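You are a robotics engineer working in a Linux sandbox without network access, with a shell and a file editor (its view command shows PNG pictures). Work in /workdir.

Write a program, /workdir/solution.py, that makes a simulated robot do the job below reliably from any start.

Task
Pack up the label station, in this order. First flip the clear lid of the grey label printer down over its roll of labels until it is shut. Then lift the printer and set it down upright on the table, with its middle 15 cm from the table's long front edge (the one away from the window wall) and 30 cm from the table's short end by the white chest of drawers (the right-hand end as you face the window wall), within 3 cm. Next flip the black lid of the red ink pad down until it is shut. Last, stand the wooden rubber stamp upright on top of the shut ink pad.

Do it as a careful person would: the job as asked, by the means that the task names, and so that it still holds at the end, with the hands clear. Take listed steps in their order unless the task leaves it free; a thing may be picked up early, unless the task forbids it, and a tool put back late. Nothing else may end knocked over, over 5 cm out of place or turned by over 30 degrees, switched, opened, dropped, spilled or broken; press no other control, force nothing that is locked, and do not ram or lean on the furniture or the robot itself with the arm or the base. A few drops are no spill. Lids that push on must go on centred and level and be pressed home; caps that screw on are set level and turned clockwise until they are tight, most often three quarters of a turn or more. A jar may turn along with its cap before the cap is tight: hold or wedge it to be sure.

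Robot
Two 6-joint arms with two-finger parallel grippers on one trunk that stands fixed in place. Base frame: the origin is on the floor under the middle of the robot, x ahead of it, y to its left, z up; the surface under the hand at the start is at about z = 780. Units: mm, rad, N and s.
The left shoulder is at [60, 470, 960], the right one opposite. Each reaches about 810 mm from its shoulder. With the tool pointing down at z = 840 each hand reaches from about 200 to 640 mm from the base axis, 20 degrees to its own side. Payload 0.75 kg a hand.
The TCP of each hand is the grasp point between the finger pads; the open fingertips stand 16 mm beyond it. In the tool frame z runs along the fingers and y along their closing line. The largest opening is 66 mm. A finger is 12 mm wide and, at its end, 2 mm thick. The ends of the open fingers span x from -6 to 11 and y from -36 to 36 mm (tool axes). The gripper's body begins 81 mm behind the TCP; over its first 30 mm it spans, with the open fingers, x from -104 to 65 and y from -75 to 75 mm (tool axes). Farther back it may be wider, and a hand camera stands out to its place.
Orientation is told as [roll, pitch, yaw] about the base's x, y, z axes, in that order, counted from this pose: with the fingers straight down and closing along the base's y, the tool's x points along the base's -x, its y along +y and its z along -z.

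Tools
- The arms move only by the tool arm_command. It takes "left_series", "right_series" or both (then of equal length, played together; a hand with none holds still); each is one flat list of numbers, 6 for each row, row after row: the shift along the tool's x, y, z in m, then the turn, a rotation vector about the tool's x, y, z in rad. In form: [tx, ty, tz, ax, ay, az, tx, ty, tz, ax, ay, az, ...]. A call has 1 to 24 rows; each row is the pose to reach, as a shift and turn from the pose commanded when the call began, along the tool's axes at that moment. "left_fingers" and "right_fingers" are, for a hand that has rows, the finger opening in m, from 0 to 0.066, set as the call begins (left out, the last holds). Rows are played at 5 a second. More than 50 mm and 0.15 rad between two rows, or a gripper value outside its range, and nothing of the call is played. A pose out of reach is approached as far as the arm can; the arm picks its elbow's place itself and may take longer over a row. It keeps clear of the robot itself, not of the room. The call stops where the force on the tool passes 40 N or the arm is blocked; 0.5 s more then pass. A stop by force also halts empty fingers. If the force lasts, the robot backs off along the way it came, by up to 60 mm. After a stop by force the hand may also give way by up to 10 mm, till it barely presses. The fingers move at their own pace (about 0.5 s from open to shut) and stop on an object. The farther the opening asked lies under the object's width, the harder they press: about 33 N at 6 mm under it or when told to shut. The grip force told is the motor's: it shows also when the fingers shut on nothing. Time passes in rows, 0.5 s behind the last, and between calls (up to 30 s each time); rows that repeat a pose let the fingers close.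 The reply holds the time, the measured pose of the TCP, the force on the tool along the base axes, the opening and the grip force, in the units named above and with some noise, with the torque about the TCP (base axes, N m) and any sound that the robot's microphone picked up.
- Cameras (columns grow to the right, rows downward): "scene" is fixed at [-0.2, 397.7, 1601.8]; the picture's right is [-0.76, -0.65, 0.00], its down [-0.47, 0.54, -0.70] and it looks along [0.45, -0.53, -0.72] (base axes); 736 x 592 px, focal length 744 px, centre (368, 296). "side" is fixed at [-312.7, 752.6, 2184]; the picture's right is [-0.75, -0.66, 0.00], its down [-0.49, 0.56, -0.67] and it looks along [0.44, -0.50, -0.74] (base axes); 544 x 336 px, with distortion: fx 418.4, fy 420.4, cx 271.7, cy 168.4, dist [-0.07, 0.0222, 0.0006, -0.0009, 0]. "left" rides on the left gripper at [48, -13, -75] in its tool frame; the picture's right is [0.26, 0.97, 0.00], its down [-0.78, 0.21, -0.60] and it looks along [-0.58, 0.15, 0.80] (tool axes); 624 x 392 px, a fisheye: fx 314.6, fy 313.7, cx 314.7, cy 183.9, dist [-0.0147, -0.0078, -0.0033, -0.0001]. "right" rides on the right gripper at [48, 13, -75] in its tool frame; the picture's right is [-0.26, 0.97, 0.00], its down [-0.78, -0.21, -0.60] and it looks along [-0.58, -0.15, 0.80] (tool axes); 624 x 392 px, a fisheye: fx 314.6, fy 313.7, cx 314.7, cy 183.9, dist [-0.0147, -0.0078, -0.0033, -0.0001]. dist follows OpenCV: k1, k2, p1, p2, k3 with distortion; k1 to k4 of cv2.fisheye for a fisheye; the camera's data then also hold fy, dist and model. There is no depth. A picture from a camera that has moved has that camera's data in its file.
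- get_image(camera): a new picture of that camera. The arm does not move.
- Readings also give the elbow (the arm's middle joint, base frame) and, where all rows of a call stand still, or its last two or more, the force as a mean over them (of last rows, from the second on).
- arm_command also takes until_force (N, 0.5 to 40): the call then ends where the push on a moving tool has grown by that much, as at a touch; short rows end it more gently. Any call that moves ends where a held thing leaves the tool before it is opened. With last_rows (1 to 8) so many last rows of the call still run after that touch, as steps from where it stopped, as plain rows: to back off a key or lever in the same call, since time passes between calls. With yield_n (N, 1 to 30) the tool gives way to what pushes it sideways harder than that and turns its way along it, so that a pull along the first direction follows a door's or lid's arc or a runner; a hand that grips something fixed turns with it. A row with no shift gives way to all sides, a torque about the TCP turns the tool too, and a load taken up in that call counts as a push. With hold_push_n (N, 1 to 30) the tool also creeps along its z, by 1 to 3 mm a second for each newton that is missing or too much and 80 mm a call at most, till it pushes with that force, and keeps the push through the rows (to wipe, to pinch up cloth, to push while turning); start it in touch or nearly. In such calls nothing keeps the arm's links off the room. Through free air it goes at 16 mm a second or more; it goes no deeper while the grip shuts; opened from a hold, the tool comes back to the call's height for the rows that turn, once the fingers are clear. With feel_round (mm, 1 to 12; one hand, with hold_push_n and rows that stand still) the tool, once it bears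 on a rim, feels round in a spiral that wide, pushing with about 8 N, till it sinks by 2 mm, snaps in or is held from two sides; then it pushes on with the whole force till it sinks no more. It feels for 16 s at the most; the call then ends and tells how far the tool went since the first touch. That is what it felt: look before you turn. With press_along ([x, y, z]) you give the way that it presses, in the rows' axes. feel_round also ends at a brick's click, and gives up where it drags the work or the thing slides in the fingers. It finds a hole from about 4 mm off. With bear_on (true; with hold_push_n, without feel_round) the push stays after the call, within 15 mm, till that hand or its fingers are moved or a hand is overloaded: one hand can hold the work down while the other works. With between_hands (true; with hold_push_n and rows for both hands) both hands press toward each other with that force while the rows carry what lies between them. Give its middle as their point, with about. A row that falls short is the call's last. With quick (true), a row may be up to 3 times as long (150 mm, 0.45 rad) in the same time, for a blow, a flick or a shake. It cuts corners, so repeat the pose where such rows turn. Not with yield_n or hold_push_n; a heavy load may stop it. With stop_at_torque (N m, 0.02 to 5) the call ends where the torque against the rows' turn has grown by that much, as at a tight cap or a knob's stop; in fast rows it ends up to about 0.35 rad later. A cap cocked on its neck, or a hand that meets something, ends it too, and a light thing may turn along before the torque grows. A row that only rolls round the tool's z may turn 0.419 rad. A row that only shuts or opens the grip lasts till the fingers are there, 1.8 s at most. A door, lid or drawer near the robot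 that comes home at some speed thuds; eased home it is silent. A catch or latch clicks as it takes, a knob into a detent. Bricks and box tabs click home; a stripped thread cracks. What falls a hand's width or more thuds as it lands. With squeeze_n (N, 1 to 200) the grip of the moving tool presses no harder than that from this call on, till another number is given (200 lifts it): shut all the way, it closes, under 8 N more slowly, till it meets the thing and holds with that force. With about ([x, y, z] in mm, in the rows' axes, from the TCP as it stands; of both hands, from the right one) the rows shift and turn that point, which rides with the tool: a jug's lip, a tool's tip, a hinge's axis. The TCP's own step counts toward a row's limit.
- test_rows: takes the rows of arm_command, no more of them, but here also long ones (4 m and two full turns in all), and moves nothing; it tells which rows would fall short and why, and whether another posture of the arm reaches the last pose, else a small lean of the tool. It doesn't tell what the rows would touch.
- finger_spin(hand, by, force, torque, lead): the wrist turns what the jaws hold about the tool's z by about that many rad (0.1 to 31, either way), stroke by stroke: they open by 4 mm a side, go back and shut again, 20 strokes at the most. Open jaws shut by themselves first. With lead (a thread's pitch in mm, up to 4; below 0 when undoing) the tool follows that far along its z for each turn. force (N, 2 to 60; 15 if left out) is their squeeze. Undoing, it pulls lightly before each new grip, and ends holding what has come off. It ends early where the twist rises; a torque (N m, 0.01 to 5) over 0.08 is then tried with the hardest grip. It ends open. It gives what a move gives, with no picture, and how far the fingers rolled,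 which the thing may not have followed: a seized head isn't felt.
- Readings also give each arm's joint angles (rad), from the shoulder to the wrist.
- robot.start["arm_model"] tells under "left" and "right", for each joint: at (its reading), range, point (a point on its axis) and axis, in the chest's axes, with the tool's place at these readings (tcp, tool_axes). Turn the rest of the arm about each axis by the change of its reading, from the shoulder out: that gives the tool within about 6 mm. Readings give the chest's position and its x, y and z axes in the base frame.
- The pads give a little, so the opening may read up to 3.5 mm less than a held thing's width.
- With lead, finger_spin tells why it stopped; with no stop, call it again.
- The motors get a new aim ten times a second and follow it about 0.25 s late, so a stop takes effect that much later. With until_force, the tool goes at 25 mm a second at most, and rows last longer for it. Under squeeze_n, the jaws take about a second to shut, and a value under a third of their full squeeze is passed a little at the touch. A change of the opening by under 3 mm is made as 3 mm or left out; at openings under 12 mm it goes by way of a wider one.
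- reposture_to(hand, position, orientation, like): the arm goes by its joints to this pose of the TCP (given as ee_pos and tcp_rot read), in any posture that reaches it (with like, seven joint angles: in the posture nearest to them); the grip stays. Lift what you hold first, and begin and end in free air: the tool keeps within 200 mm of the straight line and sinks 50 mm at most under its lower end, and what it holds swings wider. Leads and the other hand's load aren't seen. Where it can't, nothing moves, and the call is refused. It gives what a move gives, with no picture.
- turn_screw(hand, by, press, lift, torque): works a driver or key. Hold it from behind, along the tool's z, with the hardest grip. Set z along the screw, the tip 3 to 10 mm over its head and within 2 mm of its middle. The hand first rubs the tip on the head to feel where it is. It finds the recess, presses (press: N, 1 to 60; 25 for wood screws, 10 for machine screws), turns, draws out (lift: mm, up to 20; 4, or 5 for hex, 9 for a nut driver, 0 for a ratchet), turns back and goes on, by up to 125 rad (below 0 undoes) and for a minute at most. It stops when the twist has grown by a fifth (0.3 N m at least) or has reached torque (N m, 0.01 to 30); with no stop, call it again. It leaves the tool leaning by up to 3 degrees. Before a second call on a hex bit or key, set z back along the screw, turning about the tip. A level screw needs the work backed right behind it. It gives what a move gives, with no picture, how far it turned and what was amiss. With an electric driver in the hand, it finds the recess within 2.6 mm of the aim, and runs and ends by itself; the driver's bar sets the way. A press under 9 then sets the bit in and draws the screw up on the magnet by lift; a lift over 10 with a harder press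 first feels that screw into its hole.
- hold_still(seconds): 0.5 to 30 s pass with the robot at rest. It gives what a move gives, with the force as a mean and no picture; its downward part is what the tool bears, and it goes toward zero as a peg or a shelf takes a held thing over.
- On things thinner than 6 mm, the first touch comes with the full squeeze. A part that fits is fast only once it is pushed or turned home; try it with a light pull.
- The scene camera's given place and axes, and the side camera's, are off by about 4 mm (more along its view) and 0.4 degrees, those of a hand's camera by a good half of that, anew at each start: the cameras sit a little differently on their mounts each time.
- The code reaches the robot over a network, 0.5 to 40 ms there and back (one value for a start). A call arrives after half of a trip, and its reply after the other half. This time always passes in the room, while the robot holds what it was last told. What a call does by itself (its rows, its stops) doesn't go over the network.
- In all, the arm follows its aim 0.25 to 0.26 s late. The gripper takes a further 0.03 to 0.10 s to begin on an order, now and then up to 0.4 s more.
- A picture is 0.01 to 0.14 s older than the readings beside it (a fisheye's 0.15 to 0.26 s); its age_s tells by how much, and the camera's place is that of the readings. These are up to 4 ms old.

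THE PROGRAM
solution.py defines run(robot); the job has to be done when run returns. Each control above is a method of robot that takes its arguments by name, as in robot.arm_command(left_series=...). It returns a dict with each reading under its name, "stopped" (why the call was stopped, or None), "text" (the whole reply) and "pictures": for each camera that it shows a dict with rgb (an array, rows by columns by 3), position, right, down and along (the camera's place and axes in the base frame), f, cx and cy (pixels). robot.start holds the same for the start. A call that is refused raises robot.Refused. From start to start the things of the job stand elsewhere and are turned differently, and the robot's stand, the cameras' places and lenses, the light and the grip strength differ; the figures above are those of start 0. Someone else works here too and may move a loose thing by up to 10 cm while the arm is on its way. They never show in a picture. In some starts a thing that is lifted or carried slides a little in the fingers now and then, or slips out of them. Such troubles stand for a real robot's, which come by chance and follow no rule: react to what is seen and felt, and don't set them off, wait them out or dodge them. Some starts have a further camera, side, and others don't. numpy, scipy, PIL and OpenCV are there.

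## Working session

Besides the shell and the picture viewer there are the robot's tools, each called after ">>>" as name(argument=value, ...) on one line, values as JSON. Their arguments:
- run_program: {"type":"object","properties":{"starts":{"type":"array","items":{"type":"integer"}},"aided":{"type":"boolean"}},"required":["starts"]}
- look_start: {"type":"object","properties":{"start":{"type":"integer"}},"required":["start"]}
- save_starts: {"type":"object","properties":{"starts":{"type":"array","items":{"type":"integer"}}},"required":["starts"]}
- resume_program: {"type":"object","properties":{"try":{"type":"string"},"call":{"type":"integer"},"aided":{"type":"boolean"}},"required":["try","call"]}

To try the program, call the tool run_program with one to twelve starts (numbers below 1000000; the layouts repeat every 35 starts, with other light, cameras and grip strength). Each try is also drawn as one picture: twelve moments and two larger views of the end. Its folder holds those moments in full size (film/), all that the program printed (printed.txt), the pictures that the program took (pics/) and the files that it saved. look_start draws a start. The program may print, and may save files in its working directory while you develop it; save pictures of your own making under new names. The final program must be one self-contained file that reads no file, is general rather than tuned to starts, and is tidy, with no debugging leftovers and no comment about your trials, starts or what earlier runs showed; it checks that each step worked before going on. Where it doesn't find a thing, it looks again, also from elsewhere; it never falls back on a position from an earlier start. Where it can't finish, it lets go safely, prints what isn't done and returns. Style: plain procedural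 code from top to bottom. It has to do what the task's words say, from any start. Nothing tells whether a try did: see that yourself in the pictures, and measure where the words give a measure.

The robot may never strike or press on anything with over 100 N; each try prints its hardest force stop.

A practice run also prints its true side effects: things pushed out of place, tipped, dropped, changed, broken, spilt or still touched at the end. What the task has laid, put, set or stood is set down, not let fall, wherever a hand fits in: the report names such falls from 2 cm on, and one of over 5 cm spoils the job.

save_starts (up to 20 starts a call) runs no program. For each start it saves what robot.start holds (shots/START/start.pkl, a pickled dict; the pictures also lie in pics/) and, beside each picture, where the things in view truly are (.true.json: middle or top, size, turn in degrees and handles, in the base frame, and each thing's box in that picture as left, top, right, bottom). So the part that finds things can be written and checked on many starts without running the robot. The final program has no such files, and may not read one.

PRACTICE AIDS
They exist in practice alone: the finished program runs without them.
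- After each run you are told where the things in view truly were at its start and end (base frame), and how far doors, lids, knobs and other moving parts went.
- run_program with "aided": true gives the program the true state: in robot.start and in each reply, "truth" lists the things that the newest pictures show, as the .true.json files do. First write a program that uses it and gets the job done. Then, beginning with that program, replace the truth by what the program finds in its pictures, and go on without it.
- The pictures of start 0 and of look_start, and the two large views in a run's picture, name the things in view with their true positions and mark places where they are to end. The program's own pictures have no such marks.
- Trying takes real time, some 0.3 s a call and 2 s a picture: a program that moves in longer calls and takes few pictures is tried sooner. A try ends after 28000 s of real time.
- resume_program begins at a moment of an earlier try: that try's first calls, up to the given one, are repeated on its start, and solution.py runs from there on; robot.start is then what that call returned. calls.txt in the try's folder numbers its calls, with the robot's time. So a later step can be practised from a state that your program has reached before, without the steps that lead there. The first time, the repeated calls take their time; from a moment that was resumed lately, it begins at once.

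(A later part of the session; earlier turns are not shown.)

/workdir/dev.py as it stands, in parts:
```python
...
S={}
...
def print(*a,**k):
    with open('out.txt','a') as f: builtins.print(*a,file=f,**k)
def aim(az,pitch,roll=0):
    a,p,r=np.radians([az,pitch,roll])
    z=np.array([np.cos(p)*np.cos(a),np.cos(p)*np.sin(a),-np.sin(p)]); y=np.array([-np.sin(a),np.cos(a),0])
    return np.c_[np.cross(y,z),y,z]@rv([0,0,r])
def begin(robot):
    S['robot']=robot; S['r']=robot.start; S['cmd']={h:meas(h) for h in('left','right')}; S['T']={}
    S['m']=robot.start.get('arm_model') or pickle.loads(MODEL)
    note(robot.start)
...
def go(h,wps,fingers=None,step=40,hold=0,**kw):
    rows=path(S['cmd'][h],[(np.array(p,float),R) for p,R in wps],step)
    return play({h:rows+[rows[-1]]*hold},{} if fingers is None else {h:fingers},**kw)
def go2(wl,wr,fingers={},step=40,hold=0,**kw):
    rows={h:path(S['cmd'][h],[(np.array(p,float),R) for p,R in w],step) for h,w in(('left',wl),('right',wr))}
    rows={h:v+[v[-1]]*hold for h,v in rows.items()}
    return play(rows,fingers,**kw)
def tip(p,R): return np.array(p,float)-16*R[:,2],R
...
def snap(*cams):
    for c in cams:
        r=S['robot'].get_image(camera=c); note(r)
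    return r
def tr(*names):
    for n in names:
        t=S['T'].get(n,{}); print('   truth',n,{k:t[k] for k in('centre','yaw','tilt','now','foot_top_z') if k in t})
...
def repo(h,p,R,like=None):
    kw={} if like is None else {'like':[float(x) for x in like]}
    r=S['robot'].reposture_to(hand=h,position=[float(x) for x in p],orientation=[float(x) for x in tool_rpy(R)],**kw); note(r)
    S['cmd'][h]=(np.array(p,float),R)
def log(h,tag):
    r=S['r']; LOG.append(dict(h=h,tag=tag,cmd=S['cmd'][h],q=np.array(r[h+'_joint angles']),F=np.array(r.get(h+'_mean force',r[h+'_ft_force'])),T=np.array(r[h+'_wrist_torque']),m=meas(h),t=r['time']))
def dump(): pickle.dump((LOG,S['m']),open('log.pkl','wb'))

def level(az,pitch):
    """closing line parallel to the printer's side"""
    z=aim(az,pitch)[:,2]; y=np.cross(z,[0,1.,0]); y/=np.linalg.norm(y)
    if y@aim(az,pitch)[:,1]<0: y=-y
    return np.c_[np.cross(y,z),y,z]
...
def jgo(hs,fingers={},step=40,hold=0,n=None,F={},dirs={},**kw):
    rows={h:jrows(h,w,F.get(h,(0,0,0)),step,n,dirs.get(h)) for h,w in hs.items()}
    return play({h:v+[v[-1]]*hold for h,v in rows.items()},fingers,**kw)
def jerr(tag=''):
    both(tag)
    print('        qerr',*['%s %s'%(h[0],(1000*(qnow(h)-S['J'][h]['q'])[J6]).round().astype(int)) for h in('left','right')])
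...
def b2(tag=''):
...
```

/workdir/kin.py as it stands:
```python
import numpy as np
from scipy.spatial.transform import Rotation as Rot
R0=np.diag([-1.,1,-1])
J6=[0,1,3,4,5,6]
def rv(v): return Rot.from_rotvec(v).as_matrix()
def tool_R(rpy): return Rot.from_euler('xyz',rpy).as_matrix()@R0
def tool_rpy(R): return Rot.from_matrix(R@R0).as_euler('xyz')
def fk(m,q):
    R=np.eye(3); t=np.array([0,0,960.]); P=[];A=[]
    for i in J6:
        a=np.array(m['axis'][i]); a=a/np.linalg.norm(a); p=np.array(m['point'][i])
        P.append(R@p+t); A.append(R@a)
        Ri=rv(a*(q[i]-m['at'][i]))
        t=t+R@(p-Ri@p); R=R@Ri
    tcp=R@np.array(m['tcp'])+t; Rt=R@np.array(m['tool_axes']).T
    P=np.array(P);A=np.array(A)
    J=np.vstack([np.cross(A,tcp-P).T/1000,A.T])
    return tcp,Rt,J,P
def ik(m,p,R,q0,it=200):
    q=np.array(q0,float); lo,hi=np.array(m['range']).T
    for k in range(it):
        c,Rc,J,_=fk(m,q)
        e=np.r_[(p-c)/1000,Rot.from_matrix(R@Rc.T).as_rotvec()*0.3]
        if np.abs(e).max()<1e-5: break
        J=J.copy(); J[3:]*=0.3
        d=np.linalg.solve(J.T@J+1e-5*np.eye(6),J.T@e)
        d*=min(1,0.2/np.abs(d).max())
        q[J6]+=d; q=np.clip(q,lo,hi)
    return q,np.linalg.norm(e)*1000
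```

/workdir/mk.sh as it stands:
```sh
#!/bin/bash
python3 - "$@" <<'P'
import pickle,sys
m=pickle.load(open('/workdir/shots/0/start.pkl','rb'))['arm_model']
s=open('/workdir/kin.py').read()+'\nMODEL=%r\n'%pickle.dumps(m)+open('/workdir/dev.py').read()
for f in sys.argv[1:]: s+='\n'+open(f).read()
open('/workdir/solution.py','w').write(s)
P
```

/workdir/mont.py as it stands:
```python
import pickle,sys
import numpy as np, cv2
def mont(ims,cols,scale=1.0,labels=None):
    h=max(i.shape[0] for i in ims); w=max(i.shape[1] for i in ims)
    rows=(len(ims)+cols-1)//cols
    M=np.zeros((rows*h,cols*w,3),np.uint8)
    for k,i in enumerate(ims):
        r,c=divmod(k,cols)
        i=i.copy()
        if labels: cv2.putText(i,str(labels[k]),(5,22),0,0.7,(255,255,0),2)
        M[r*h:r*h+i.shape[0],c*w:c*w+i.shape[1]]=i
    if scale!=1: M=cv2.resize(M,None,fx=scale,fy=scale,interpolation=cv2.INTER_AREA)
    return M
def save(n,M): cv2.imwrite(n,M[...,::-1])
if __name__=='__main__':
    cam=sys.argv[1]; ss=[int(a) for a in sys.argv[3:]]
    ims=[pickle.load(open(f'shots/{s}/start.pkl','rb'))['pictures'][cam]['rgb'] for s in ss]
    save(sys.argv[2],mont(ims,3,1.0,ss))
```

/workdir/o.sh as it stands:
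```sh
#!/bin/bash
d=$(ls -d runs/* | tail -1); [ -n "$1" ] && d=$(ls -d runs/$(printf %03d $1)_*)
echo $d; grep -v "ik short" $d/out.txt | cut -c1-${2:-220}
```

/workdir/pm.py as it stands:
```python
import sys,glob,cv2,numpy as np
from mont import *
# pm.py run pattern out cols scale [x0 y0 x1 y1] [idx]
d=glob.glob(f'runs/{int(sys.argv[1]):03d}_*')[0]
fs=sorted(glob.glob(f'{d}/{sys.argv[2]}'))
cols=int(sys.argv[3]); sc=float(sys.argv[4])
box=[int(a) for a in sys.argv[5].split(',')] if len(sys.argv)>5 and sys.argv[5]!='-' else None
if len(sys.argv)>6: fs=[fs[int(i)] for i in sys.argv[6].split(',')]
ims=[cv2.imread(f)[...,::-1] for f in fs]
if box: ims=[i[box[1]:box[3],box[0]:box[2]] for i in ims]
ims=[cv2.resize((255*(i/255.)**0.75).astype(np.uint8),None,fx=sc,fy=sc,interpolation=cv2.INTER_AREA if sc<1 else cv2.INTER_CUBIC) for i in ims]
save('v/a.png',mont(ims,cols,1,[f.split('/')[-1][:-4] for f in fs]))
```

```bash
cd /workdir && cat > lay.py <<'E'
import json,glob,numpy as np
def truth(s):
    T={}
    for f in sorted(glob.glob(f'shots/{s}/pics/*.true.json')):
        for t in json.load(open(f))['things']: T.setdefault(t['name'],t)
    return T
if __name__=='__main__':
  for s in range(35):
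    T=truth(s); tb=T['sorting table']['top']; g=np.array([tb[0]-276,tb[1]-508])
    p=np.array(T['label printer']['centre'][:2]); pad=T['ink pad']; st=T.get('rubber stamp',{})
    c=p+[14,65]
    print('%2d pr %4d %4d goal %d %d move %3d D0 %d Dg %d | pad rel contact %4d %4d yaw %4d abs %d %d| stamp %s %s'%(s,*p,*g,np.linalg.norm(g-p),np.hypot(*(c-[60,470])),np.hypot(*(g+[14,65]-[60,470])),*(np.array(pad['centre'][:2])-c),pad['yaw'],*pad['centre'][:2],st.get('centre',[0,0])[:2],st.get('yaw')))
E
python3 lay.py
```

```text
 0 pr  369 -136 goal 430 -250 move 129 D0 630 Dg 759 | pad rel contact    6  153 yaw -139 abs 389 82| stamp [492.0, 267.0] 118.0
 1 pr  434  -67 goal 430 -250 move 183 D0 611 Dg 759 | pad rel contact  -65  119 yaw   31 abs 383 117| stamp [522.0, 164.0] -88.0
 2 pr  411  -88 goal 380 -200 move 116 D0 613 Dg 691 | pad rel contact -102  210 yaw  -56 abs 323 187| stamp [272.0, 399.0] -124.0
 3 pr  402  -68 goal 430 -200 move 134 D0 592 Dg 716 | pad rel contact  -63  165 yaw  -36 abs 353 162| stamp [427.0, 405.0] 173.0
 4 pr  450 -220 goal 430 -301 move  83 D0 744 Dg 803 | pad rel contact  -50  196 yaw   93 abs 414 41| stamp [519.0, 235.0] -108.0
 5 pr  352   -8 goal 380 -200 move 194 D0 514 Dg 691 | pad rel contact  -90  128 yaw   28 abs 276 185| stamp [286.0, 300.0] -102.0
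 6 pr  444  -71 goal 480 -251 move 183 D0 620 Dg 786 | pad rel contact   39   85 yaw  149 abs 497 79| stamp [524.0, 258.0] -112.0
 7 pr  350 -135 goal 380 -301 move 168 D0 619 Dg 781 | pad rel contact   17   83 yaw   65 abs 381 13| stamp [346.0, 360.0] 102.0
 8 pr  430 -139 goal 430 -200 move  61 D0 665 Dg 716 | pad rel contact   -6  283 yaw -128 abs 438 209| stamp [318.0, 245.0] -43.0
 9 pr  474 -184 goal 430 -200 move  46 D0 728 Dg 716 | pad rel contact   -5  180 yaw    8 abs 483 61| stamp [466.0, 355.0] -162.0
10 pr  453  -96 goal 430 -200 move 106 D0 645 Dg 716 | pad rel contact  -83  198 yaw -158 abs 384 167| stamp [339.0, 363.0] 53.0
11 pr  316  -26 goal 380 -251 move 233 D0 508 Dg 736 | pad rel contact  -35   81 yaw -148 abs 295 120| stamp [287.0, 280.0] 30.0
12 pr  405 -125 goal 430 -251 move 128 D0 640 Dg 760 | pad rel contact  -30  252 yaw   63 abs 389 192| stamp [515.0, 308.0] -153.0
13 pr  317 -125 goal 380 -250 move 139 D0 595 Dg 735 | pad rel contact   76  126 yaw -150 abs 407 66| stamp [283.0, 319.0] -146.0
14 pr  425 -140 goal 380 -300 move 166 D0 663 Dg 780 | pad rel contact  -10  172 yaw -120 abs 429 97| stamp [356.0, 304.0] 111.0
15 pr  369 -114 goal 430 -251 move 149 D0 611 Dg 760 | pad rel contact  -45  201 yaw   22 abs 338 152| stamp [349.0, 375.0] 169.0
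16 pr  415  -15 goal 480 -200 move 196 D0 559 Dg 744 | pad rel contact   28  109 yaw -121 abs 457 159| stamp [396.0, 294.0] 51.0
17 pr  432 -120 goal 430 -251 move 131 D0 651 Dg 760 | pad rel contact  -54  145 yaw  -38 abs 392 90| stamp [400.0, 367.0] 68.0
18 pr  458 -188 goal 480 -250 move  65 D0 722 Dg 785 | pad rel contact  -93  207 yaw  -89 abs 379 84| stamp [543.0, 353.0] -40.0
19 pr  421 -147 goal 430 -250 move 103 D0 667 Dg 759 | pad rel contact    1  175 yaw -100 abs 436 93| stamp [414.0, 391.0] -75.0
20 pr  430 -128 goal 480 -300 move 179 D0 656 Dg 827 | pad rel contact   33  250 yaw  101 abs 477 187| stamp [464.0, 333.0] 74.0
21 pr  354 -124 goal 380 -250 move 128 D0 612 Dg 735 | pad rel contact    6   99 yaw   -7 abs 374 40| stamp [373.0, 358.0] -17.0
22 pr  410 -173 goal 430 -300 move 128 D0 683 Dg 802 | pad rel contact  -55  178 yaw   37 abs 369 70| stamp [319.0, 234.0] -4.0
23 pr  432 -172 goal 430 -300 move 128 D0 694 Dg 802 | pad rel contact   -6  166 yaw  -67 abs 440 59| stamp [460.0, 239.0] 94.0
24 pr  474 -114 goal 430 -200 move  96 D0 672 Dg 716 | pad rel contact  -42  143 yaw  118 abs 446 94| stamp [455.0, 241.0] -106.0
25 pr  446  -93 goal 380 -301 move 218 D0 638 Dg 781 | pad rel contact  -79   96 yaw  166 abs 381 68| stamp [270.0, 193.0] 54.0
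26 pr  428 -110 goal 430 -300 move 190 D0 641 Dg 802 | pad rel contact  -74  154 yaw  175 abs 368 109| stamp [498.0, 246.0] -158.0
27 pr  451 -156 goal 430 -251 move  97 D0 691 Dg 760 | pad rel contact  -15  260 yaw   13 abs 450 169| stamp [310.0, 235.0] 102.0
28 pr  385  -97 goal 430 -200 move 112 D0 605 Dg 716 | pad rel contact  106  150 yaw   98 abs 505 118| stamp [358.0, 429.0] -134.0
29 pr  465  -67 goal 430 -201 move 138 D0 631 Dg 717 | pad rel contact  -19  166 yaw  164 abs 460 164| stamp [329.0, 327.0] -41.0
30 pr  385 -219 goal 380 -250 move  31 D0 710 Dg 735 | pad rel contact  -24  333 yaw   62 abs 375 179| stamp [303.0, 350.0] -145.0
31 pr  311  -46 goal 380 -200 move 168 D0 523 Dg 691 | pad rel contact   33   87 yaw  171 abs 358 106| stamp [332.0, 274.0] 99.0
32 pr  383  -87 goal 430 -301 move 219 D0 596 Dg 803 | pad rel contact   45  140 yaw   12 abs 442 118| stamp [386.0, 233.0] 163.0
33 pr  402 -131 goal 430 -201 move  75 D0 643 Dg 717 | pad rel contact  -55  198 yaw   97 abs 361 132| stamp [352.0, 293.0] -98.0
34 pr  427 -103 goal 380 -301 move 203 D0 635 Dg 781 | pad rel contact  -78  162 yaw -149 abs 363 124| stamp [317.0, 255.0] -93.0
```

```bash
cd /workdir && python3 pm.py 15 'pics/*scene.png' 3 0.8 - 1,3,10,13,18,22
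```

```text
(no output)
```

View /workdir/v/a.png

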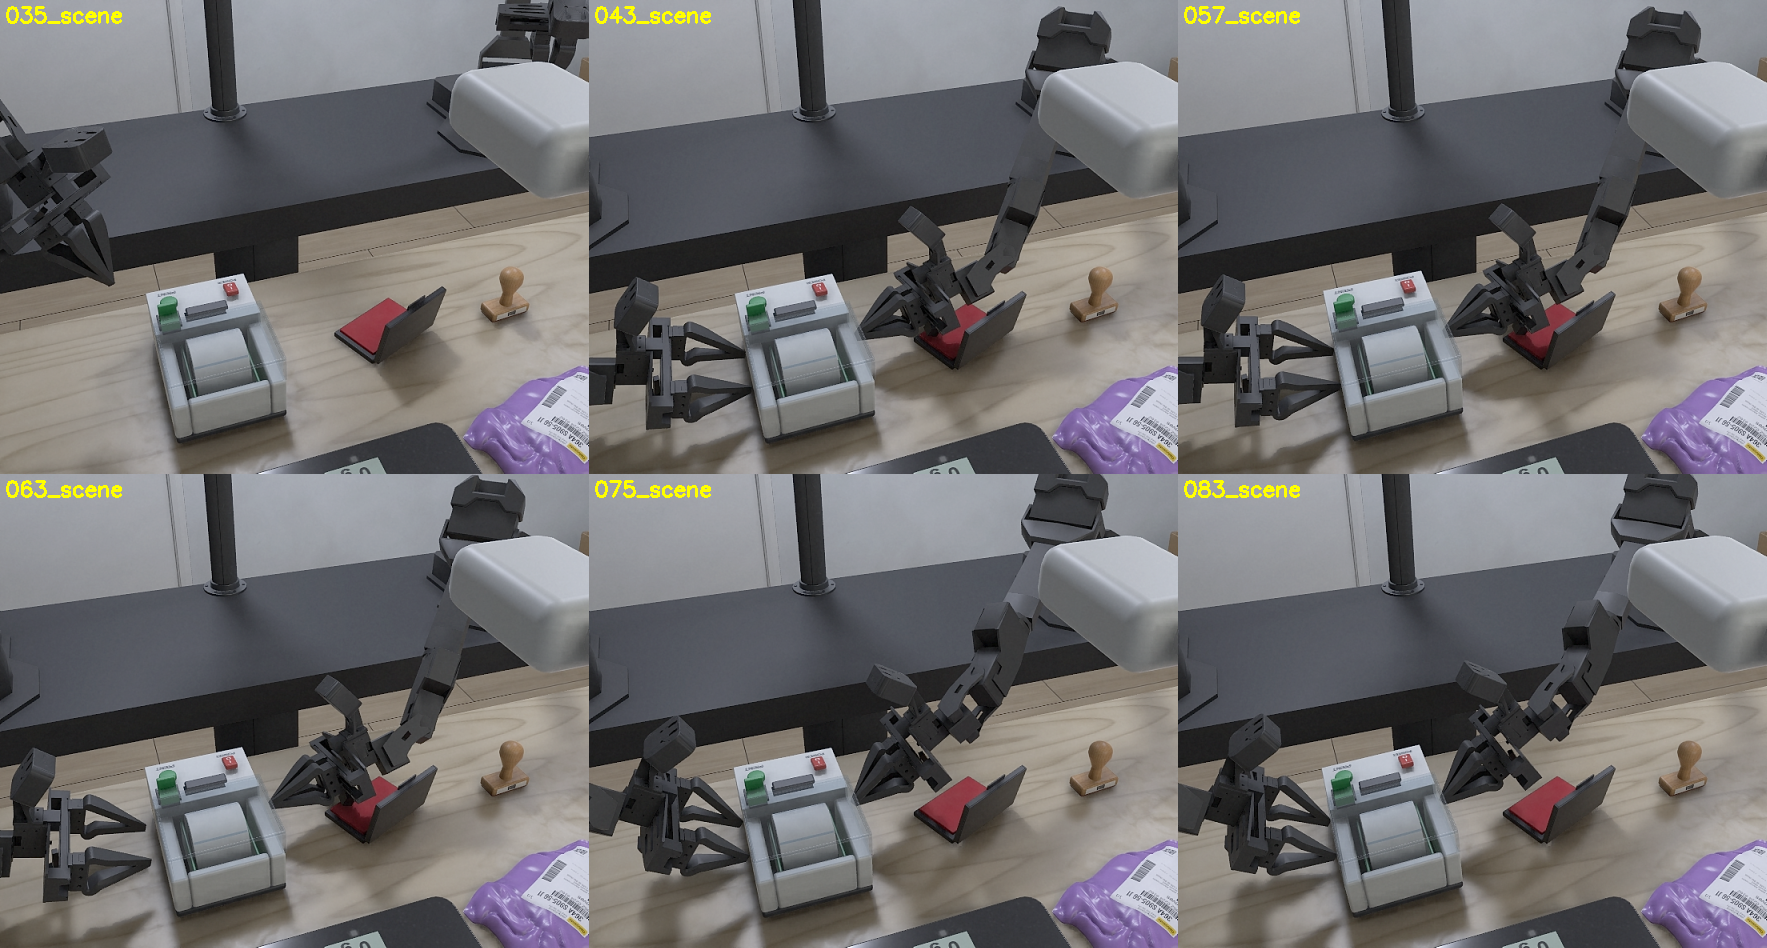

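```bash
cd /workdir && grep -c "ik short" runs/015*/out.txt; grep -v picture runs/015*/calls.txt | sed -n 28,70p | cut -c1-200; python3 - <<'E'
from kin import *
import pickle
m=pickle.load(open('shots/23/start.pkl','rb'))['arm_model']['left']
print(m)
E
```

```text
0
28 25.1 s get_image
29 25.1 s get_image
30 26.3 s reposture_to
31 27.4 s reposture_to
32 31.3 s arm_command
33 31.3 s get_image
34 33.5 s arm_command
35 35.4 s arm_command
36 35.4 s get_image
37 37.4 s arm_command
38 37.4 s get_image
39 39.3 s arm_command
40 39.3 s get_image
41 41.2 s arm_command
42 41.2 s get_image
43 43.2 s arm_command
44 43.2 s get_image
45 45.1 s arm_command
46 45.1 s get_image
47 47.1 s arm_command
48 47.1 s get_image
49 49.0 s arm_command
50 49.0 s get_image
51 51.0 s arm_command
52 51.0 s get_image
53 52.0 s arm_command
54 52.0 s get_image
55 53.9 s arm_command
56 53.9 s get_image
57 55.4 s arm_command
58 58.1 s arm_command
59 58.2 s get_image
60 60.3 s arm_command
61 62.3 s arm_command
62 62.3 s get_image
63 64.2 s arm_command
64 64.2 s get_image
65 66.2 s arm_command
66 66.2 s get_image
67 68.1 s arm_command
68 68.1 s get_image
69 70.1 s arm_command
70 70.1 s get_image
{'at': [0.89954, 0.26791, 0.0, 1.21597, 0.00052, 1.67133, 0.89762], 'range': [[-3.05433, 3.05433], [-1.81514, 1.22173], [0.0, 0.0], [0.03491, 3.10669], [-3.05433, 3.05433], [-1.8326, 2.19911], [-3.05433, 3.05433]], 'point': [[60.0, 470.0, -48.0], [60.0, 470.0, 0.0], [60.0, 470.0, 0.0], [145.1, 362.8, 273.5], [269.0, 206.8, 290.9], [331.0, 128.8, 299.6], [330.0, 129.9, 194.8]], 'axis': [[0.0, 0.0, -1.0], [0.7831, 0.6219, 0.0], [0.0, 0.0, 0.0], [0.7831, 0.6219, 0.0], [-0.6196, 0.7801, -0.0867], [0.7831, 0.6219, -0.0005], [0.0089, -0.0105, 0.9999]], 'slides': [False, False, False, False, False, False, False], 'tcp': [329.3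, 130.9, 99.8], 'tool_axes': [[-1.0, 0.0013, 0.0081], [0.0013, 0.9999, 0.0105], [-0.0081, 0.0105, -0.9999]]}
```

```bash
cd /workdir && cat > lid.py <<'E'
def shut_lid():
    pv=np.array(S['T']['printer lid']['pivot'])
    go('left',[([330,330,1060],aim(-30,90))],fingers=0)
    R=aim(68,42)
    go('right',[tip(pv+[60,-130,170],R),tip(pv+[90,-100,80],R),tip(pv+[90,-35,75],R)],fingers=0)
    w=[]
    for a in (100,85,70,55,40,25,10):
        t=np.radians(a); u=np.array([-np.cos(t),0,np.sin(t)]); n=np.array([np.sin(t),0,np.cos(t)])
        w.append(tip(pv+u*88+n*40+[0,-35,0],R))
    go('right',w+[tip(pv+[-90,-15,50],aim(50,55))],step=15)
    go('right',[tip(pv+[-90,-15,8],aim(50,55))],step=6,hold=2)
    go('right',[tip(pv+[-90,-100,120],aim(50,55))]); snap('scene'); tr('printer lid','label printer')
E
cat > e9.py <<'E'
def run(robot):
    begin(robot); shut_lid()
    for pl,pr in [(25,25),(45,25),(62,45)]:
        print('==',pl,pr); RL=level(-80,pl); RR=aim(90,pr); S['J']={}
        c=np.array(S['T']['label printer']['centre'])+[14,0,0]; c[2]=815
        jgo({'left':[(c+[0,100,130],RL),(c+[0,80,0],RL)],'right':[(c+[0,-100,130],RR),(c+[0,-80,0],RR)]},fingers={'left':0,'right':60},hold=3); b2('free'); jerr()
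        def at(z,N,W,out=0,**k):
            jgo({'left':[(c+[0,66+out,z],RL)],'right':[(c+[0,-63-out,z],RR)]},F={'left':(0,N,-W),'right':(0,-N,-W)},step=3,hold=2,n=5,**k)
        at(0,0,0); at(0,5,0); b2('5'); at(0,18,0); b2('hold')
        for z,W in ((3,3),(6,6),(12,6),(18,6),(26,6)):
            at(z,18,W); b2(z)
        jerr()
        at(10,18,6); b2('down'); at(-2,18,0); b2('down'); at(0,0,0,12); b2('off')
        jgo({'left':[(c+[0,100,130],RL)],'right':[(c+[0,-100,130],RR)]})
E
./mk.sh lid.py e9.py
```

```text
(no output)
```

>>> run_program(starts=[12], aided=true)

```text
start 12: the program ran to its end; ended at 89 s after 78 calls; force stops 8, the hardest at 48 N; side effects: none; picture: runs/016_start12/film.png
truly, at the start (base frame, mm): printer lid middle [553.0, -125.0, 890.0], turned to 105.0 degrees (shut 0.0, open 105.0); label printer middle [405.0, -125.0, 820.0], turned -90.0 degrees; sorting table top [706.0, 257.0, 780.0], turned -90.0 degrees; ink pad lid middle [345.0, 214.0, 822.0], turned to 100.3 degrees (shut 0.0, open 178.0); rubber stamp middle [515.0, 308.0, 819.0], turned -153.0 degrees; ink pad middle [389.0, 192.0, 787.0], turned 63.0 degrees; printer power switch middle [356.0, -85.0, 859.0], turned to -12.0 degrees (shut -12.0, open 12.0); print key middle [357.0, -165.0, 858.0], slid to -0.0 (shut 0.0, open 3.0); printer lid latch middle [392.0, -170.0, 864.0], slid to -0.0 (shut 0.0, open 6.0); label roll middle [449.0, -125.0, 828.0], turned 0.0 degrees; mailing bag middle [665.0, 241.0, 793.0], turned -164.0 degrees
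truly, at the end (base frame, mm): printer lid middle [459.0, -123.0, 868.0], turned to 0.2 degrees (shut 0.0, open 105.0); label printer middle [404.0, -123.0, 820.0], turned -90.0 degrees; sorting table top [706.0, 257.0, 780.0], turned -90.0 degrees; ink pad lid middle [345.0, 214.0, 822.0], turned to 100.3 degrees (shut 0.0, open 178.0); rubber stamp middle [515.0, 308.0, 819.0], turned -153.0 degrees; ink pad middle [389.0, 192.0, 787.0], turned 63.0 degrees; printer lid latch middle [391.0, -168.0, 864.0], slid to -0.0 (shut 0.0, open 6.0); print key middle [356.0, -164.0, 858.0], slid to -0.0 (shut 0.0, open 3.0); printer power switch middle [355.0, -84.0, 859.0], turned to -12.0 degrees (shut -12.0, open 12.0); label roll middle [461.0, -124.0, 828.0], turned -180.0 degrees; delivery card middle [630.0, -260.0, 780.0], turned -90.0 degrees; parcel scale tare button middle [655.0, -101.0, 809.0], slid to -0.0 (shut 0.0, open 2.0); parcel scale middle [770.0, -20.0, 794.0], turned -90.0 degrees; mailing bag middle [665.0, 241.0, 793.0], turned -164.0 degrees
truly, parts that move: printer lid turns from 0 (shut) to 105 (open) degrees: 105 at the start, -0 to 105 on the way, 0.2 at the end; ink pad lid turns from 0 (shut) to 178 (open) degrees: 100.3 at the start, 100.3 to 100.3 on the way, 100.3 at the end; printer power switch turns from -12 (shut) to 12 (open) degrees: -12 at the start, -12 to -12 on the way, -12 at the end; print key slides from 0 (shut) to 3 (open) mm: -0 at the start, -0 to -0 on the way, -0 at the end; printer lid latch slides from 0 (shut) to 6 (open) mm: -0 at the start, -0 to -0 on the way, -0 at the end; parcel scale tare button slides from 0 (shut) to 2 (open) mm: -0 at the start, -0 to -0 on the way, -0 at the end
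```

```bash
cd /workdir && ./o.sh
```

```text
runs/016_start12
  >> ['heard: click']
   truth printer lid {'centre': [460.0, -125.0, 868.0], 'now': -0.0}
   truth label printer {'centre': [405.0, -125.0, 820.0], 'yaw': -90.0, 'tilt': 0, 'foot_top_z': [780.0, 859.0]}
== 25 25
free   L tip  423  -46  827 |F| 16 est  -8.5   8.9   4.0 ; R tip  422 -207  817 |F| 11 est  -9.4  -3.1   6.8 ; P  405 -125 yaw -90.0 tilt 0 z 780.0
       l tip  423  -46  827 | F -10  10   7 | dq  -6  -9  10  -2  -3  -0 | d 462 pitch 24
       r tip  422 -207  817 | F  -9  -3   6 | dq  -6  -9   9 -17  -5  -1 | d 371 pitch 26
        qerr l [ -4 -17  -4   0  -1  -3] r [ -4 -11  -4 -15  -8  -4]
5      L tip  427  -57  825 |F| 23 est  -8.2  18.9   5.2 ; R tip  426 -196  815 |F| 20 est  -9.6 -13.4   6.0 ; P  405 -125 yaw -90.0 tilt 0 z 780.0
  >> ['stopped in row 7 (left hand): the force on the tool passed its limit at 40 N (the readings are from after the stop); the commanded pose is now the measured one']
hold   L tip  427  -57  825 |F| 39 est -11.9  35.6   6.2 ; R tip  426 -195  815 |F| 27 est  -8.5 -24.3   4.9 ; P  405 -126 yaw -89.0 tilt 0 z 780.0
3      L tip  428  -57  826 |F| 25 est   5.4  19.5 -12.7 ; R tip  428 -194  823 |F| 29 est   4.5 -27.1 -11.6 ; P  405 -125 yaw -89.0 tilt 0 z 780.0
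6      L tip  431  -57  834 |F| 24 est  12.5  16.6 -13.9 ; R tip  429 -195  830 |F| 32 est   8.4 -27.9 -13.9 ; P  405 -125 yaw -88.0 tilt 0 z 780.0
12     L tip  432  -57  842 |F| 25 est  10.8  18.9 -11.0 ; R tip  430 -195  838 |F| 31 est  12.6 -26.3 -12.1 ; P  405 -125 yaw -88.0 tilt 0 z 780.0
18     L tip  431  -57  845 |F| 25 est  12.3  15.1 -12.5 ; R tip  427 -194  842 |F| 31 est  12.8 -24.2 -13.3 ; P  405 -125 yaw -89.0 tilt 0 z 780.0
26     L tip  429  -57  847 |F| 28 est  14.3  14.2 -14.8 ; R tip  425 -193  846 |F| 33 est  14.5 -23.7 -15.8 ; P  403 -125 yaw -89.0 tilt 1 z 779.0
       l tip  429  -57  847 | F  18  11 -19 | dq -63  65   9  -3 -12 -12 | d 471 pitch 24
       r tip  425 -193  846 | F  15 -23 -18 | dq -63  38   5 -22 -22  13 | d 371 pitch 25
        qerr l [-18   3 -14   7  15  -9] r [-19  -8  -4  -4   7  16]
  >> ['stopped in row 6 (left hand): the force on the tool passed its limit at 40 N (the readings are from after the stop); the commanded pose is now the measured one']
down   L tip  431  -56  845 |F|  3 est  -1.2   2.8   0.6 ; R tip  427 -194  841 |F|  3 est  -2.4  -0.5  -0.1 ; P  404 -124 yaw -89.0 tilt 0 z 780.0
  >> ['stopped in row 3 (left hand): the force on the tool passed its limit at 48 N (the readings are from after the stop); the commanded pose is now the measured one']
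down   L tip  431  -56  845 |F|  4 est  -3.2   4.4   1.5 ; R tip  429 -194  841 |F|  3 est  -1.6  -0.9   0.7 ; P  404 -124 yaw -89.0 tilt 0 z 780.0
off    L tip  423  -51  835 |F| 14 est   8.8 -10.5  -7.3 ; R tip  426 -198  836 |F|  6 est   3.9   2.0   3.4 ; P  404 -124 yaw -89.0 tilt 0 z 780.0
== 45 25
free   L tip  422  -46  833 |F| 18 est -11.7  13.5   4.7 ; R tip  422 -202  821 |F| 13 est -11.4  -3.5   7.4 ; P  404 -124 yaw -89.0 tilt 0 z 780.0
       l tip  422  -46  833 | F -11  13   5 | dq  -3 -20   9 -27   8  23 | d 493 pitch 44
       r tip  422 -202  821 | F -11  -3   7 | dq   3  -8   3  -4   3   5 | d 371 pitch 25
        qerr l [ -1 -28  -5 -25   5  20] r [  4 -10 -10  -3   1   2]
5      L tip  427  -55  828 |F| 28 est  -9.2  21.8   2.6 ; R tip  427 -194  819 |F| 21 est  -8.8 -19.2   5.9 ; P  404 -124 yaw -89.0 tilt 0 z 780.0
  >> ['stopped in row 7 (left hand): the force on the tool passed its limit at 40 N (the readings are from after the stop); the commanded pose is now the measured one']
hold   L tip  428  -55  827 |F| 40 est -10.7  36.2   6.5 ; R tip  427 -194  819 |F| 34 est -10.6 -30.9   8.1 ; P  404 -124 yaw -89.0 tilt 0 z 780.0
3      L tip  431  -55  831 |F| 28 est  -0.3  29.2  -5.0 ; R tip  428 -194  824 |F| 31 est  11.8 -26.2 -13.0 ; P  404 -124 yaw -89.0 tilt 0 z 780.0
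6      L tip  432  -55  835 |F| 26 est   4.0  25.9  -5.6 ; R tip  428 -194  829 |F| 32 est   8.9 -28.5 -12.3 ; P  404 -125 yaw -89.0 tilt 0 z 780.0
12     L tip  433  -55  840 |F| 32 est  -1.5  29.6  -7.2 ; R tip  429 -194  838 |F| 32 est  10.9 -28.1 -11.7 ; P  404 -125 yaw -89.0 tilt 0 z 780.0
18     L tip  431  -56  843 |F| 24 est   8.6  17.3 -10.7 ; R tip  428 -193  842 |F| 31 est  13.0 -24.8 -12.8 ; P  404 -124 yaw -89.0 tilt 0 z 780.0
26     L tip  430  -55  844 |F| 25 est   9.1  17.2 -12.5 ; R tip  426 -192  847 |F| 32 est  14.2 -23.8 -14.4 ; P  404 -123 yaw -89.0 tilt 1 z 779.0
       l tip  430  -55  844 | F   9  17 -17 | dq -62  68  22 -36   1  11 | d 507 pitch 45
       r tip  426 -192  847 | F  15 -24 -17 | dq -63  37  -2 -23 -25  15 | d 372 pitch 25
        qerr l [-17   4 -16 -15  -4  14] r [-18  -9 -11  -5   4  18]
  >> ['stopped in row 8 (right hand): the force on the tool passed its limit at 40 N (the readings are from after the stop); the commanded pose is now the measured one']
down   L tip  432  -54  842 |F| 26 est   5.1  23.9   6.3 ; R tip  429 -192  842 |F| 39 est -15.0 -34.0  12.0 ; P  404 -123 yaw -89.0 tilt 0 z 780.0
  >> ['stopped in row 3 (right hand): the force on the tool passed its limit at 40 N (the readings are from after the stop); the commanded pose is now the measured one']
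down   L tip  433  -54  842 |F|  2 est  -0.0  -0.7   1.0 ; R tip  430 -193  841 |F|  3 est  -2.0  -2.6   2.5 ; P  404 -123 yaw -89.0 tilt 0 z 780.0
off    L tip  420  -49  831 |F| 19 est  10.9 -13.2  -6.8 ; R tip  424 -196  835 |F|  7 est   5.1   1.9   3.9 ; P  404 -123 yaw -89.0 tilt 0 z 780.0
== 62 45
free   L tip  420  -46  830 |F| 12 est  -7.7  10.1   2.6 ; R tip  421 -202  821 |F|  7 est   2.3  -0.7   5.8 ; P  404 -123 yaw -89.0 tilt 0 z 780.0
       l tip  420  -46  830 | F  -7   9   4 | dq   1 -12  -7 -12  11  13 | d 539 pitch 61
       r tip  421 -202  821 | F   4  -0   5 | dq  -1 -13   1  -1  -5  -0 | d 376 pitch 45
        qerr l [  3 -21  -8 -11   8  10] r [  1 -15   1   1  -8  -3]
5      L tip  428  -52  829 |F| 17 est  -4.7  19.7   7.5 ; R tip  427 -192  820 |F| 20 est  -7.6 -14.5   2.3 ; P  404 -123 yaw -89.0 tilt 0 z 780.0
  >> ['stopped in row 5 (left hand): the force on the tool passed its limit at 40 N (the readings are from after the stop); the commanded pose is now the measured one']
hold   L tip  429  -52  828 |F|  5 est  -1.9   3.0  -0.4 ; R tip  427 -192  821 |F|  1 est  -0.2  -0.8   0.0 ; P  404 -123 yaw -89.0 tilt 0 z 780.0
3      L tip  432  -51  830 |F| 34 est  -2.5  31.1  -7.2 ; R tip  427 -191  825 |F| 30 est   0.1 -27.2  -9.0 ; P  404 -123 yaw -89.0 tilt 0 z 780.0
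6      L tip  435  -52  834 |F| 21 est   9.4  18.5  -7.0 ; R tip  428 -191  830 |F| 30 est   1.9 -27.4 -10.2 ; P  404 -123 yaw -89.0 tilt 0 z 780.0
12     L tip  435  -51  835 |F| 28 est   4.5  23.7 -12.3 ; R tip  429 -191  838 |F| 29 est   5.2 -26.1  -9.1 ; P  404 -123 yaw -89.0 tilt 0 z 780.0
18     L tip  434  -52  837 |F| 25 est   8.0  18.4 -12.2 ; R tip  428 -191  843 |F| 29 est   2.3 -26.4 -10.5 ; P  404 -123 yaw -89.0 tilt 0 z 780.0
26     L tip  433  -54  842 |F| 25 est   9.7  15.9 -11.0 ; R tip  426 -191  845 |F| 31 est   2.2 -25.8 -14.1 ; P  403 -123 yaw -90.0 tilt 0 z 780.0
       l tip  433  -54  842 | F  10  15 -16 | dq -63  72  22 -39  16   3 | d 553 pitch 61
       r tip  426 -191  845 | F  -0 -26 -16 | dq -62  43  16 -41 -20  20 | d 386 pitch 45
        qerr l [-18   7 -16 -11 -16   6] r [-17  -4 -12 -11   4  23]
down   L tip  434  -54  841 |F| 21 est  11.2  15.6   5.6 ; R tip  428 -192  843 |F| 37 est  -1.3 -33.9  12.0 ; P  404 -123 yaw -90.0 tilt 0 z 780.0
  >> ['stopped in row 3 (right hand): the force on the tool passed its limit at 45 N (the readings are from after the stop); the commanded pose is now the measured one']
down   L tip  434  -54  841 |F|  6 est  -1.4   3.0  -0.2 ; R tip  429 -193  842 |F|  4 est  -3.2  -2.2   1.1 ; P  404 -123 yaw -90.0 tilt 0 z 780.0
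off    L tip  423  -50  834 |F| 22 est  14.1 -16.5  -4.5 ; R tip  430 -194  840 |F| 11 est  10.0   4.0   3.2 ; P  404 -123 yaw -90.0 tilt 0 z 780.0
```

```bash
cd /workdir && cat an.py | head -40; cat > e10.py <<'E'
def run(robot):
    begin(robot); rng=np.random.default_rng(1)
    for k in range(7):
        P={'left':np.array([rng.uniform(330,450),rng.uniform(-130,200),1000.]),'right':np.array([rng.uniform(330,520),rng.uniform(-480,-330),1000.])}
        Rs={'left':aim(rng.uniform(-75,-40),rng.uniform(25,60)),'right':aim(rng.uniform(50,100),rng.uniform(20,55))}
        for h in P: repo(h,P[h],Rs[h])
        for d,st in(([0,0,-45],8),([0,0,10],40),([0,0,-45],40),([30,0,-45],8),([-20,0,-45],8),([-20,30,-45],8),([-20,-20,-45],8),([-20,-20,10],8)):
            go2([(P['left']+d,Rs['left'])],[(P['right']+d,Rs['right'])],step=st,hold=2)
            for h in P: log(h,(k,st))
    dump()
E
./mk.sh e10.py
```

```text
import pickle,sys
from kin import *
np.set_printoptions(precision=1,suppress=True,linewidth=200)
L,M=pickle.load(open(sys.argv[1],'rb'))
for e in L:
    m=M[e['h']]; qc,err=ik(m,*e['cmd'],e['q']); J=fk(m,e['q'])[2]
    f=lambda v,w=5,p=1:' '.join('%*.*f'%(w,p,x) for x in v)
    print(e['h'][0],'%-11s'%e['tag'].replace(' ',''),'e',f(e['m'][0]-e['cmd'][0],3,0),'dq',f(1000*(e['q']-qc)[J6],3,0),'F',f(e['F'],3,0),'T',f(e['T'],4),'tau',f(J.T@np.r_[e['F'],e['T']],4))
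```

>>> run_program(starts=[12,23,8], aided=true)

```text
start 12: the program ran to its end; ended at 127 s after 70 calls; force stops 0; side effects: none; picture: runs/017_start12/film.png
truly, at the start (base frame, mm): printer lid middle [553.0, -125.0, 890.0], turned to 105.0 degrees (shut 0.0, open 105.0); label printer middle [405.0, -125.0, 820.0], turned -90.0 degrees; sorting table top [706.0, 257.0, 780.0], turned -90.0 degrees; ink pad lid middle [345.0, 214.0, 822.0], turned to 100.3 degrees (shut 0.0, open 178.0); rubber stamp middle [515.0, 308.0, 819.0], turned -153.0 degrees; ink pad middle [389.0, 192.0, 787.0], turned 63.0 degrees; printer power switch middle [356.0, -85.0, 859.0], turned to -12.0 degrees (shut -12.0, open 12.0); print key middle [357.0, -165.0, 858.0], slid to -0.0 (shut 0.0, open 3.0); printer lid latch middle [392.0, -170.0, 864.0], slid to -0.0 (shut 0.0, open 6.0); label roll middle [449.0, -125.0, 828.0], turned 0.0 degrees; mailing bag middle [665.0, 241.0, 793.0], turned -164.0 degrees
truly, at the end (base frame, mm): printer lid middle [553.0, -125.0, 890.0], turned to 105.0 degrees (shut 0.0, open 105.0); label printer middle [405.0, -125.0, 820.0], turned -90.0 degrees; sorting table top [706.0, 257.0, 780.0], turned -90.0 degrees; ink pad lid middle [345.0, 214.0, 822.0], turned to 100.3 degrees (shut 0.0, open 178.0); rubber stamp middle [515.0, 308.0, 819.0], turned -153.0 degrees; ink pad middle [389.0, 192.0, 787.0], turned 63.0 degrees; printer lid latch middle [392.0, -170.0, 864.0], slid to -0.0 (shut 0.0, open 6.0); printer power switch middle [356.0, -85.0, 859.0], turned to -12.0 degrees (shut -12.0, open 12.0); print key middle [357.0, -165.0, 858.0], slid to -0.0 (shut 0.0, open 3.0); label roll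 middle [449.0, -125.0, 828.0], turned 0.0 degrees; delivery card middle [630.0, -260.0, 780.0], turned -90.0 degrees; parcel scale tare button middle [655.0, -101.0, 809.0], slid to -0.0 (shut 0.0, open 2.0); mailing bag middle [665.0, 241.0, 793.0], turned -164.0 degrees
truly, parts that move: printer lid turns from 0 (shut) to 105 (open) degrees: 105 at the start, 105 to 105 on the way, 105 at the end; ink pad lid turns from 0 (shut) to 178 (open) degrees: 100.3 at the start, 100.3 to 100.3 on the way, 100.3 at the end; printer power switch turns from -12 (shut) to 12 (open) degrees: -12 at the start, -12 to -12 on the way, -12 at the end; print key slides from 0 (shut) to 3 (open) mm: -0 at the start, -0 to -0 on the way, -0 at the end; printer lid latch slides from 0 (shut) to 6 (open) mm: -0 at the start, -0 to -0 on the way, -0 at the end; parcel scale tare button slides from 0 (shut) to 2 (open) mm: -0 at the start, -0 to -0 on the way, -0 at the end

start 23: the program ran to its end; ended at 129 s after 70 calls; force stops 1, the hardest at 40 N; side effects: none; picture: runs/017_start23/film.png
truly, at the start (base frame, mm): printer lid middle [580.0, -172.0, 890.0], turned to 105.0 degrees (shut 0.0, open 105.0); label printer middle [432.0, -172.0, 820.0], turned -90.0 degrees; sorting table top [706.0, 208.0, 780.0], turned -90.0 degrees; ink pad lid middle [485.0, 78.0, 822.0], turned to 100.3 degrees (shut 0.0, open 178.0); rubber stamp middle [460.0, 239.0, 819.0], turned 94.0 degrees; ink pad middle [440.0, 59.0, 787.0], turned -67.0 degrees; print key middle [384.0, -212.0, 858.0], slid to -0.0 (shut 0.0, open 3.0); printer lid latch middle [419.0, -217.0, 864.0], slid to -0.0 (shut 0.0, open 6.0); printer power switch middle [383.0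, -132.0, 859.0], turned to -12.0 degrees (shut -12.0, open 12.0); label roll middle [476.0, -172.0, 828.0], turned 0.0 degrees; parcel scale tare button middle [655.0, -151.0, 809.0], slid to -0.0 (shut 0.0, open 2.0); delivery card middle [630.0, -310.0, 780.0], turned -90.0 degrees; mailing bag middle [665.0, 191.0, 793.0], turned -164.0 degrees
truly, at the end (base frame, mm): printer lid middle [580.0, -172.0, 890.0], turned to 105.0 degrees (shut 0.0, open 105.0); label printer middle [432.0, -172.0, 820.0], turned -90.0 degrees; sorting table top [706.0, 208.0, 780.0], turned -90.0 degrees; ink pad lid middle [485.0, 78.0, 822.0], turned to 100.3 degrees (shut 0.0, open 178.0); rubber stamp middle [460.0, 239.0, 819.0], turned 94.0 degrees; ink pad middle [440.0, 59.0, 787.0], turned -67.0 degrees; printer lid latch middle [419.0, -217.0, 864.0], slid to -0.0 (shut 0.0, open 6.0); print key middle [384.0, -212.0, 858.0], slid to -0.0 (shut 0.0, open 3.0); label roll middle [476.0, -172.0, 828.0], turned 0.0 degrees; printer power switch middle [383.0, -132.0, 859.0], turned to -12.0 degrees (shut -12.0, open 12.0); delivery card middle [630.0, -310.0, 780.0], turned -90.0 degrees; parcel scale tare button middle [655.0, -151.0, 809.0], slid to -0.0 (shut 0.0, open 2.0); mailing bag middle [665.0, 191.0, 793.0], turned -164.0 degrees
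truly, parts that move: printer lid turns from 0 (shut) to 105 (open) degrees: 105 at the start, 105 to 105 on the way, 105 at the end; ink pad lid turns from 0 (shut) to 178 (open) degrees: 100.3 at the start, 100.3 to 100.3 on the way, 100.3 at the end; print key slides from 0 (shut) to 3 (open) mm: -0 at the start, -0 to -0 on the way, -0 at the end; printer lid latch slides from 0 (shut) to 6 (open) mm: -0 at the start, -0 to -0 on the way, -0 at the end; printer power switch turns from -12 (shut) to 12 (open) degrees: -12 at the start, -12 to -12 on the way, -12 at the end; parcel scale tare button slides from 0 (shut) to 2 (open) mm: -0 at the start, -0 to -0 on the way, -0 at the end

start 8: the program ran to its end; ended at 129 s after 70 calls; force stops 0; side effects: none; picture: runs/017_start8/film.png
truly, at the start (base frame, mm): printer lid middle [578.0, -139.0, 890.0], turned to 105.0 degrees (shut 0.0, open 105.0); label printer middle [430.0, -139.0, 820.0], turned -90.0 degrees; sorting table top [706.0, 308.0, 780.0], turned -90.0 degrees; ink pad lid middle [476.0, 179.0, 822.0], turned to 100.3 degrees (shut 0.0, open 178.0); rubber stamp middle [318.0, 245.0, 819.0], turned -43.0 degrees; ink pad middle [438.0, 209.0, 787.0], turned -128.0 degrees; printer power switch middle [381.0, -99.0, 859.0], turned to -12.0 degrees (shut -12.0, open 12.0); print key middle [382.0, -179.0, 858.0], slid to -0.0 (shut 0.0, open 3.0); printer lid latch middle [417.0, -184.0, 864.0], slid to -0.0 (shut 0.0, open 6.0); label roll middle [474.0, -139.0, 828.0], turned 0.0 degrees
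truly, at the end (base frame, mm): printer lid middle [578.0, -139.0, 890.0], turned to 105.0 degrees (shut 0.0, open 105.0); label printer middle [430.0, -139.0, 820.0], turned -90.0 degrees; sorting table top [706.0, 308.0, 780.0], turned -90.0 degrees; ink pad lid middle [476.0, 179.0, 822.0], turned to 100.3 degrees (shut 0.0, open 178.0); rubber stamp middle [318.0, 245.0, 819.0], turned -43.0 degrees; ink pad middle [438.0, 209.0, 787.0], turned -128.0 degrees; printer lid latch middle [417.0, -184.0, 864.0], slid to -0.0 (shut 0.0, open 6.0); print key middle [382.0, -179.0, 858.0], slid to -0.0 (shut 0.0, open 3.0); printer power switch middle [381.0, -99.0, 859.0], turned to -12.0 degrees (shut -12.0, open 12.0); label roll middle [474.0, -139.0, 828.0], turned 0.0 degrees; delivery card middle [630.0, -210.0, 780.0], turned -90.0 degrees; parcel scale tare button middle [655.0, -51.0, 809.0], slid to -0.0 (shut 0.0, open 2.0); mailing bag middle [665.0, 291.0, 793.0], turned -164.0 degrees
truly, parts that move: printer lid turns from 0 (shut) to 105 (open) degrees: 105 at the start, 105 to 105 on the way, 105 at the end; ink pad lid turns from 0 (shut) to 178 (open) degrees: 100.3 at the start, 100.3 to 100.3 on the way, 100.3 at the end; printer power switch turns from -12 (shut) to 12 (open) degrees: -12 at the start, -12 to -12 on the way, -12 at the end; print key slides from 0 (shut) to 3 (open) mm: -0 at the start, -0 to -0 on the way, -0 at the end; printer lid latch slides from 0 (shut) to 6 (open) mm: -0 at the start, -0 to -0 on the way, -0 at the end; parcel scale tare button slides from 0 (shut) to 2 (open) mm: -0 at the start, -0 to -0 on the way, -0 at the end
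```

```bash
cd /workdir && cat > an2.py <<'E'
import pickle,sys,glob
from kin import *
import matplotlib; matplotlib.use('Agg'); import matplotlib.pyplot as plt
fig,ax=plt.subplots(3,6,figsize=(20,11))
for i,d in enumerate(sorted(glob.glob('runs/017_*'))):
    L,M=pickle.load(open(d+'/log.pkl','rb'))
    for h,mk in(('left','o'),('right','x')):
        D=[];T=[];r=[];sp=[]
        for e in L:
            if e['h']!=h: continue
            m=M[h]; qc,err=ik(m,*e['cmd'],e['q']); p,R,J,P=fk(m,e['q'])
            D.append(1000*(e['q']-qc)[J6]); T.append(J.T@np.r_[e['F'],e['T']]); r.append(np.linalg.norm((P[4]+100*R[:,2]-P[0])[:2])); sp.append(e['tag'][1])
        D=np.array(D);T=np.array(T)
        for j in range(6): ax[i,j].scatter(D[:,j],T[:,j],c=r,marker=mk,s=np.where(np.array(sp)>10,60,15),vmin=400,vmax=700); ax[i,j].grid(True); ax[i,j].set_title(d[5:]+' j%d'%j)
plt.tight_layout(); plt.savefig('v/a.png',dpi=90)
E
python3 an2.py
```

```text
Traceback (most recent call last):
  File "/workdir/an2.py", line 3, in <module>
    import matplotlib; matplotlib.use('Agg'); import matplotlib.pyplot as plt
    ^^^^^^^^^^^^^^^^^
ModuleNotFoundError: No module named 'matplotlib'
```

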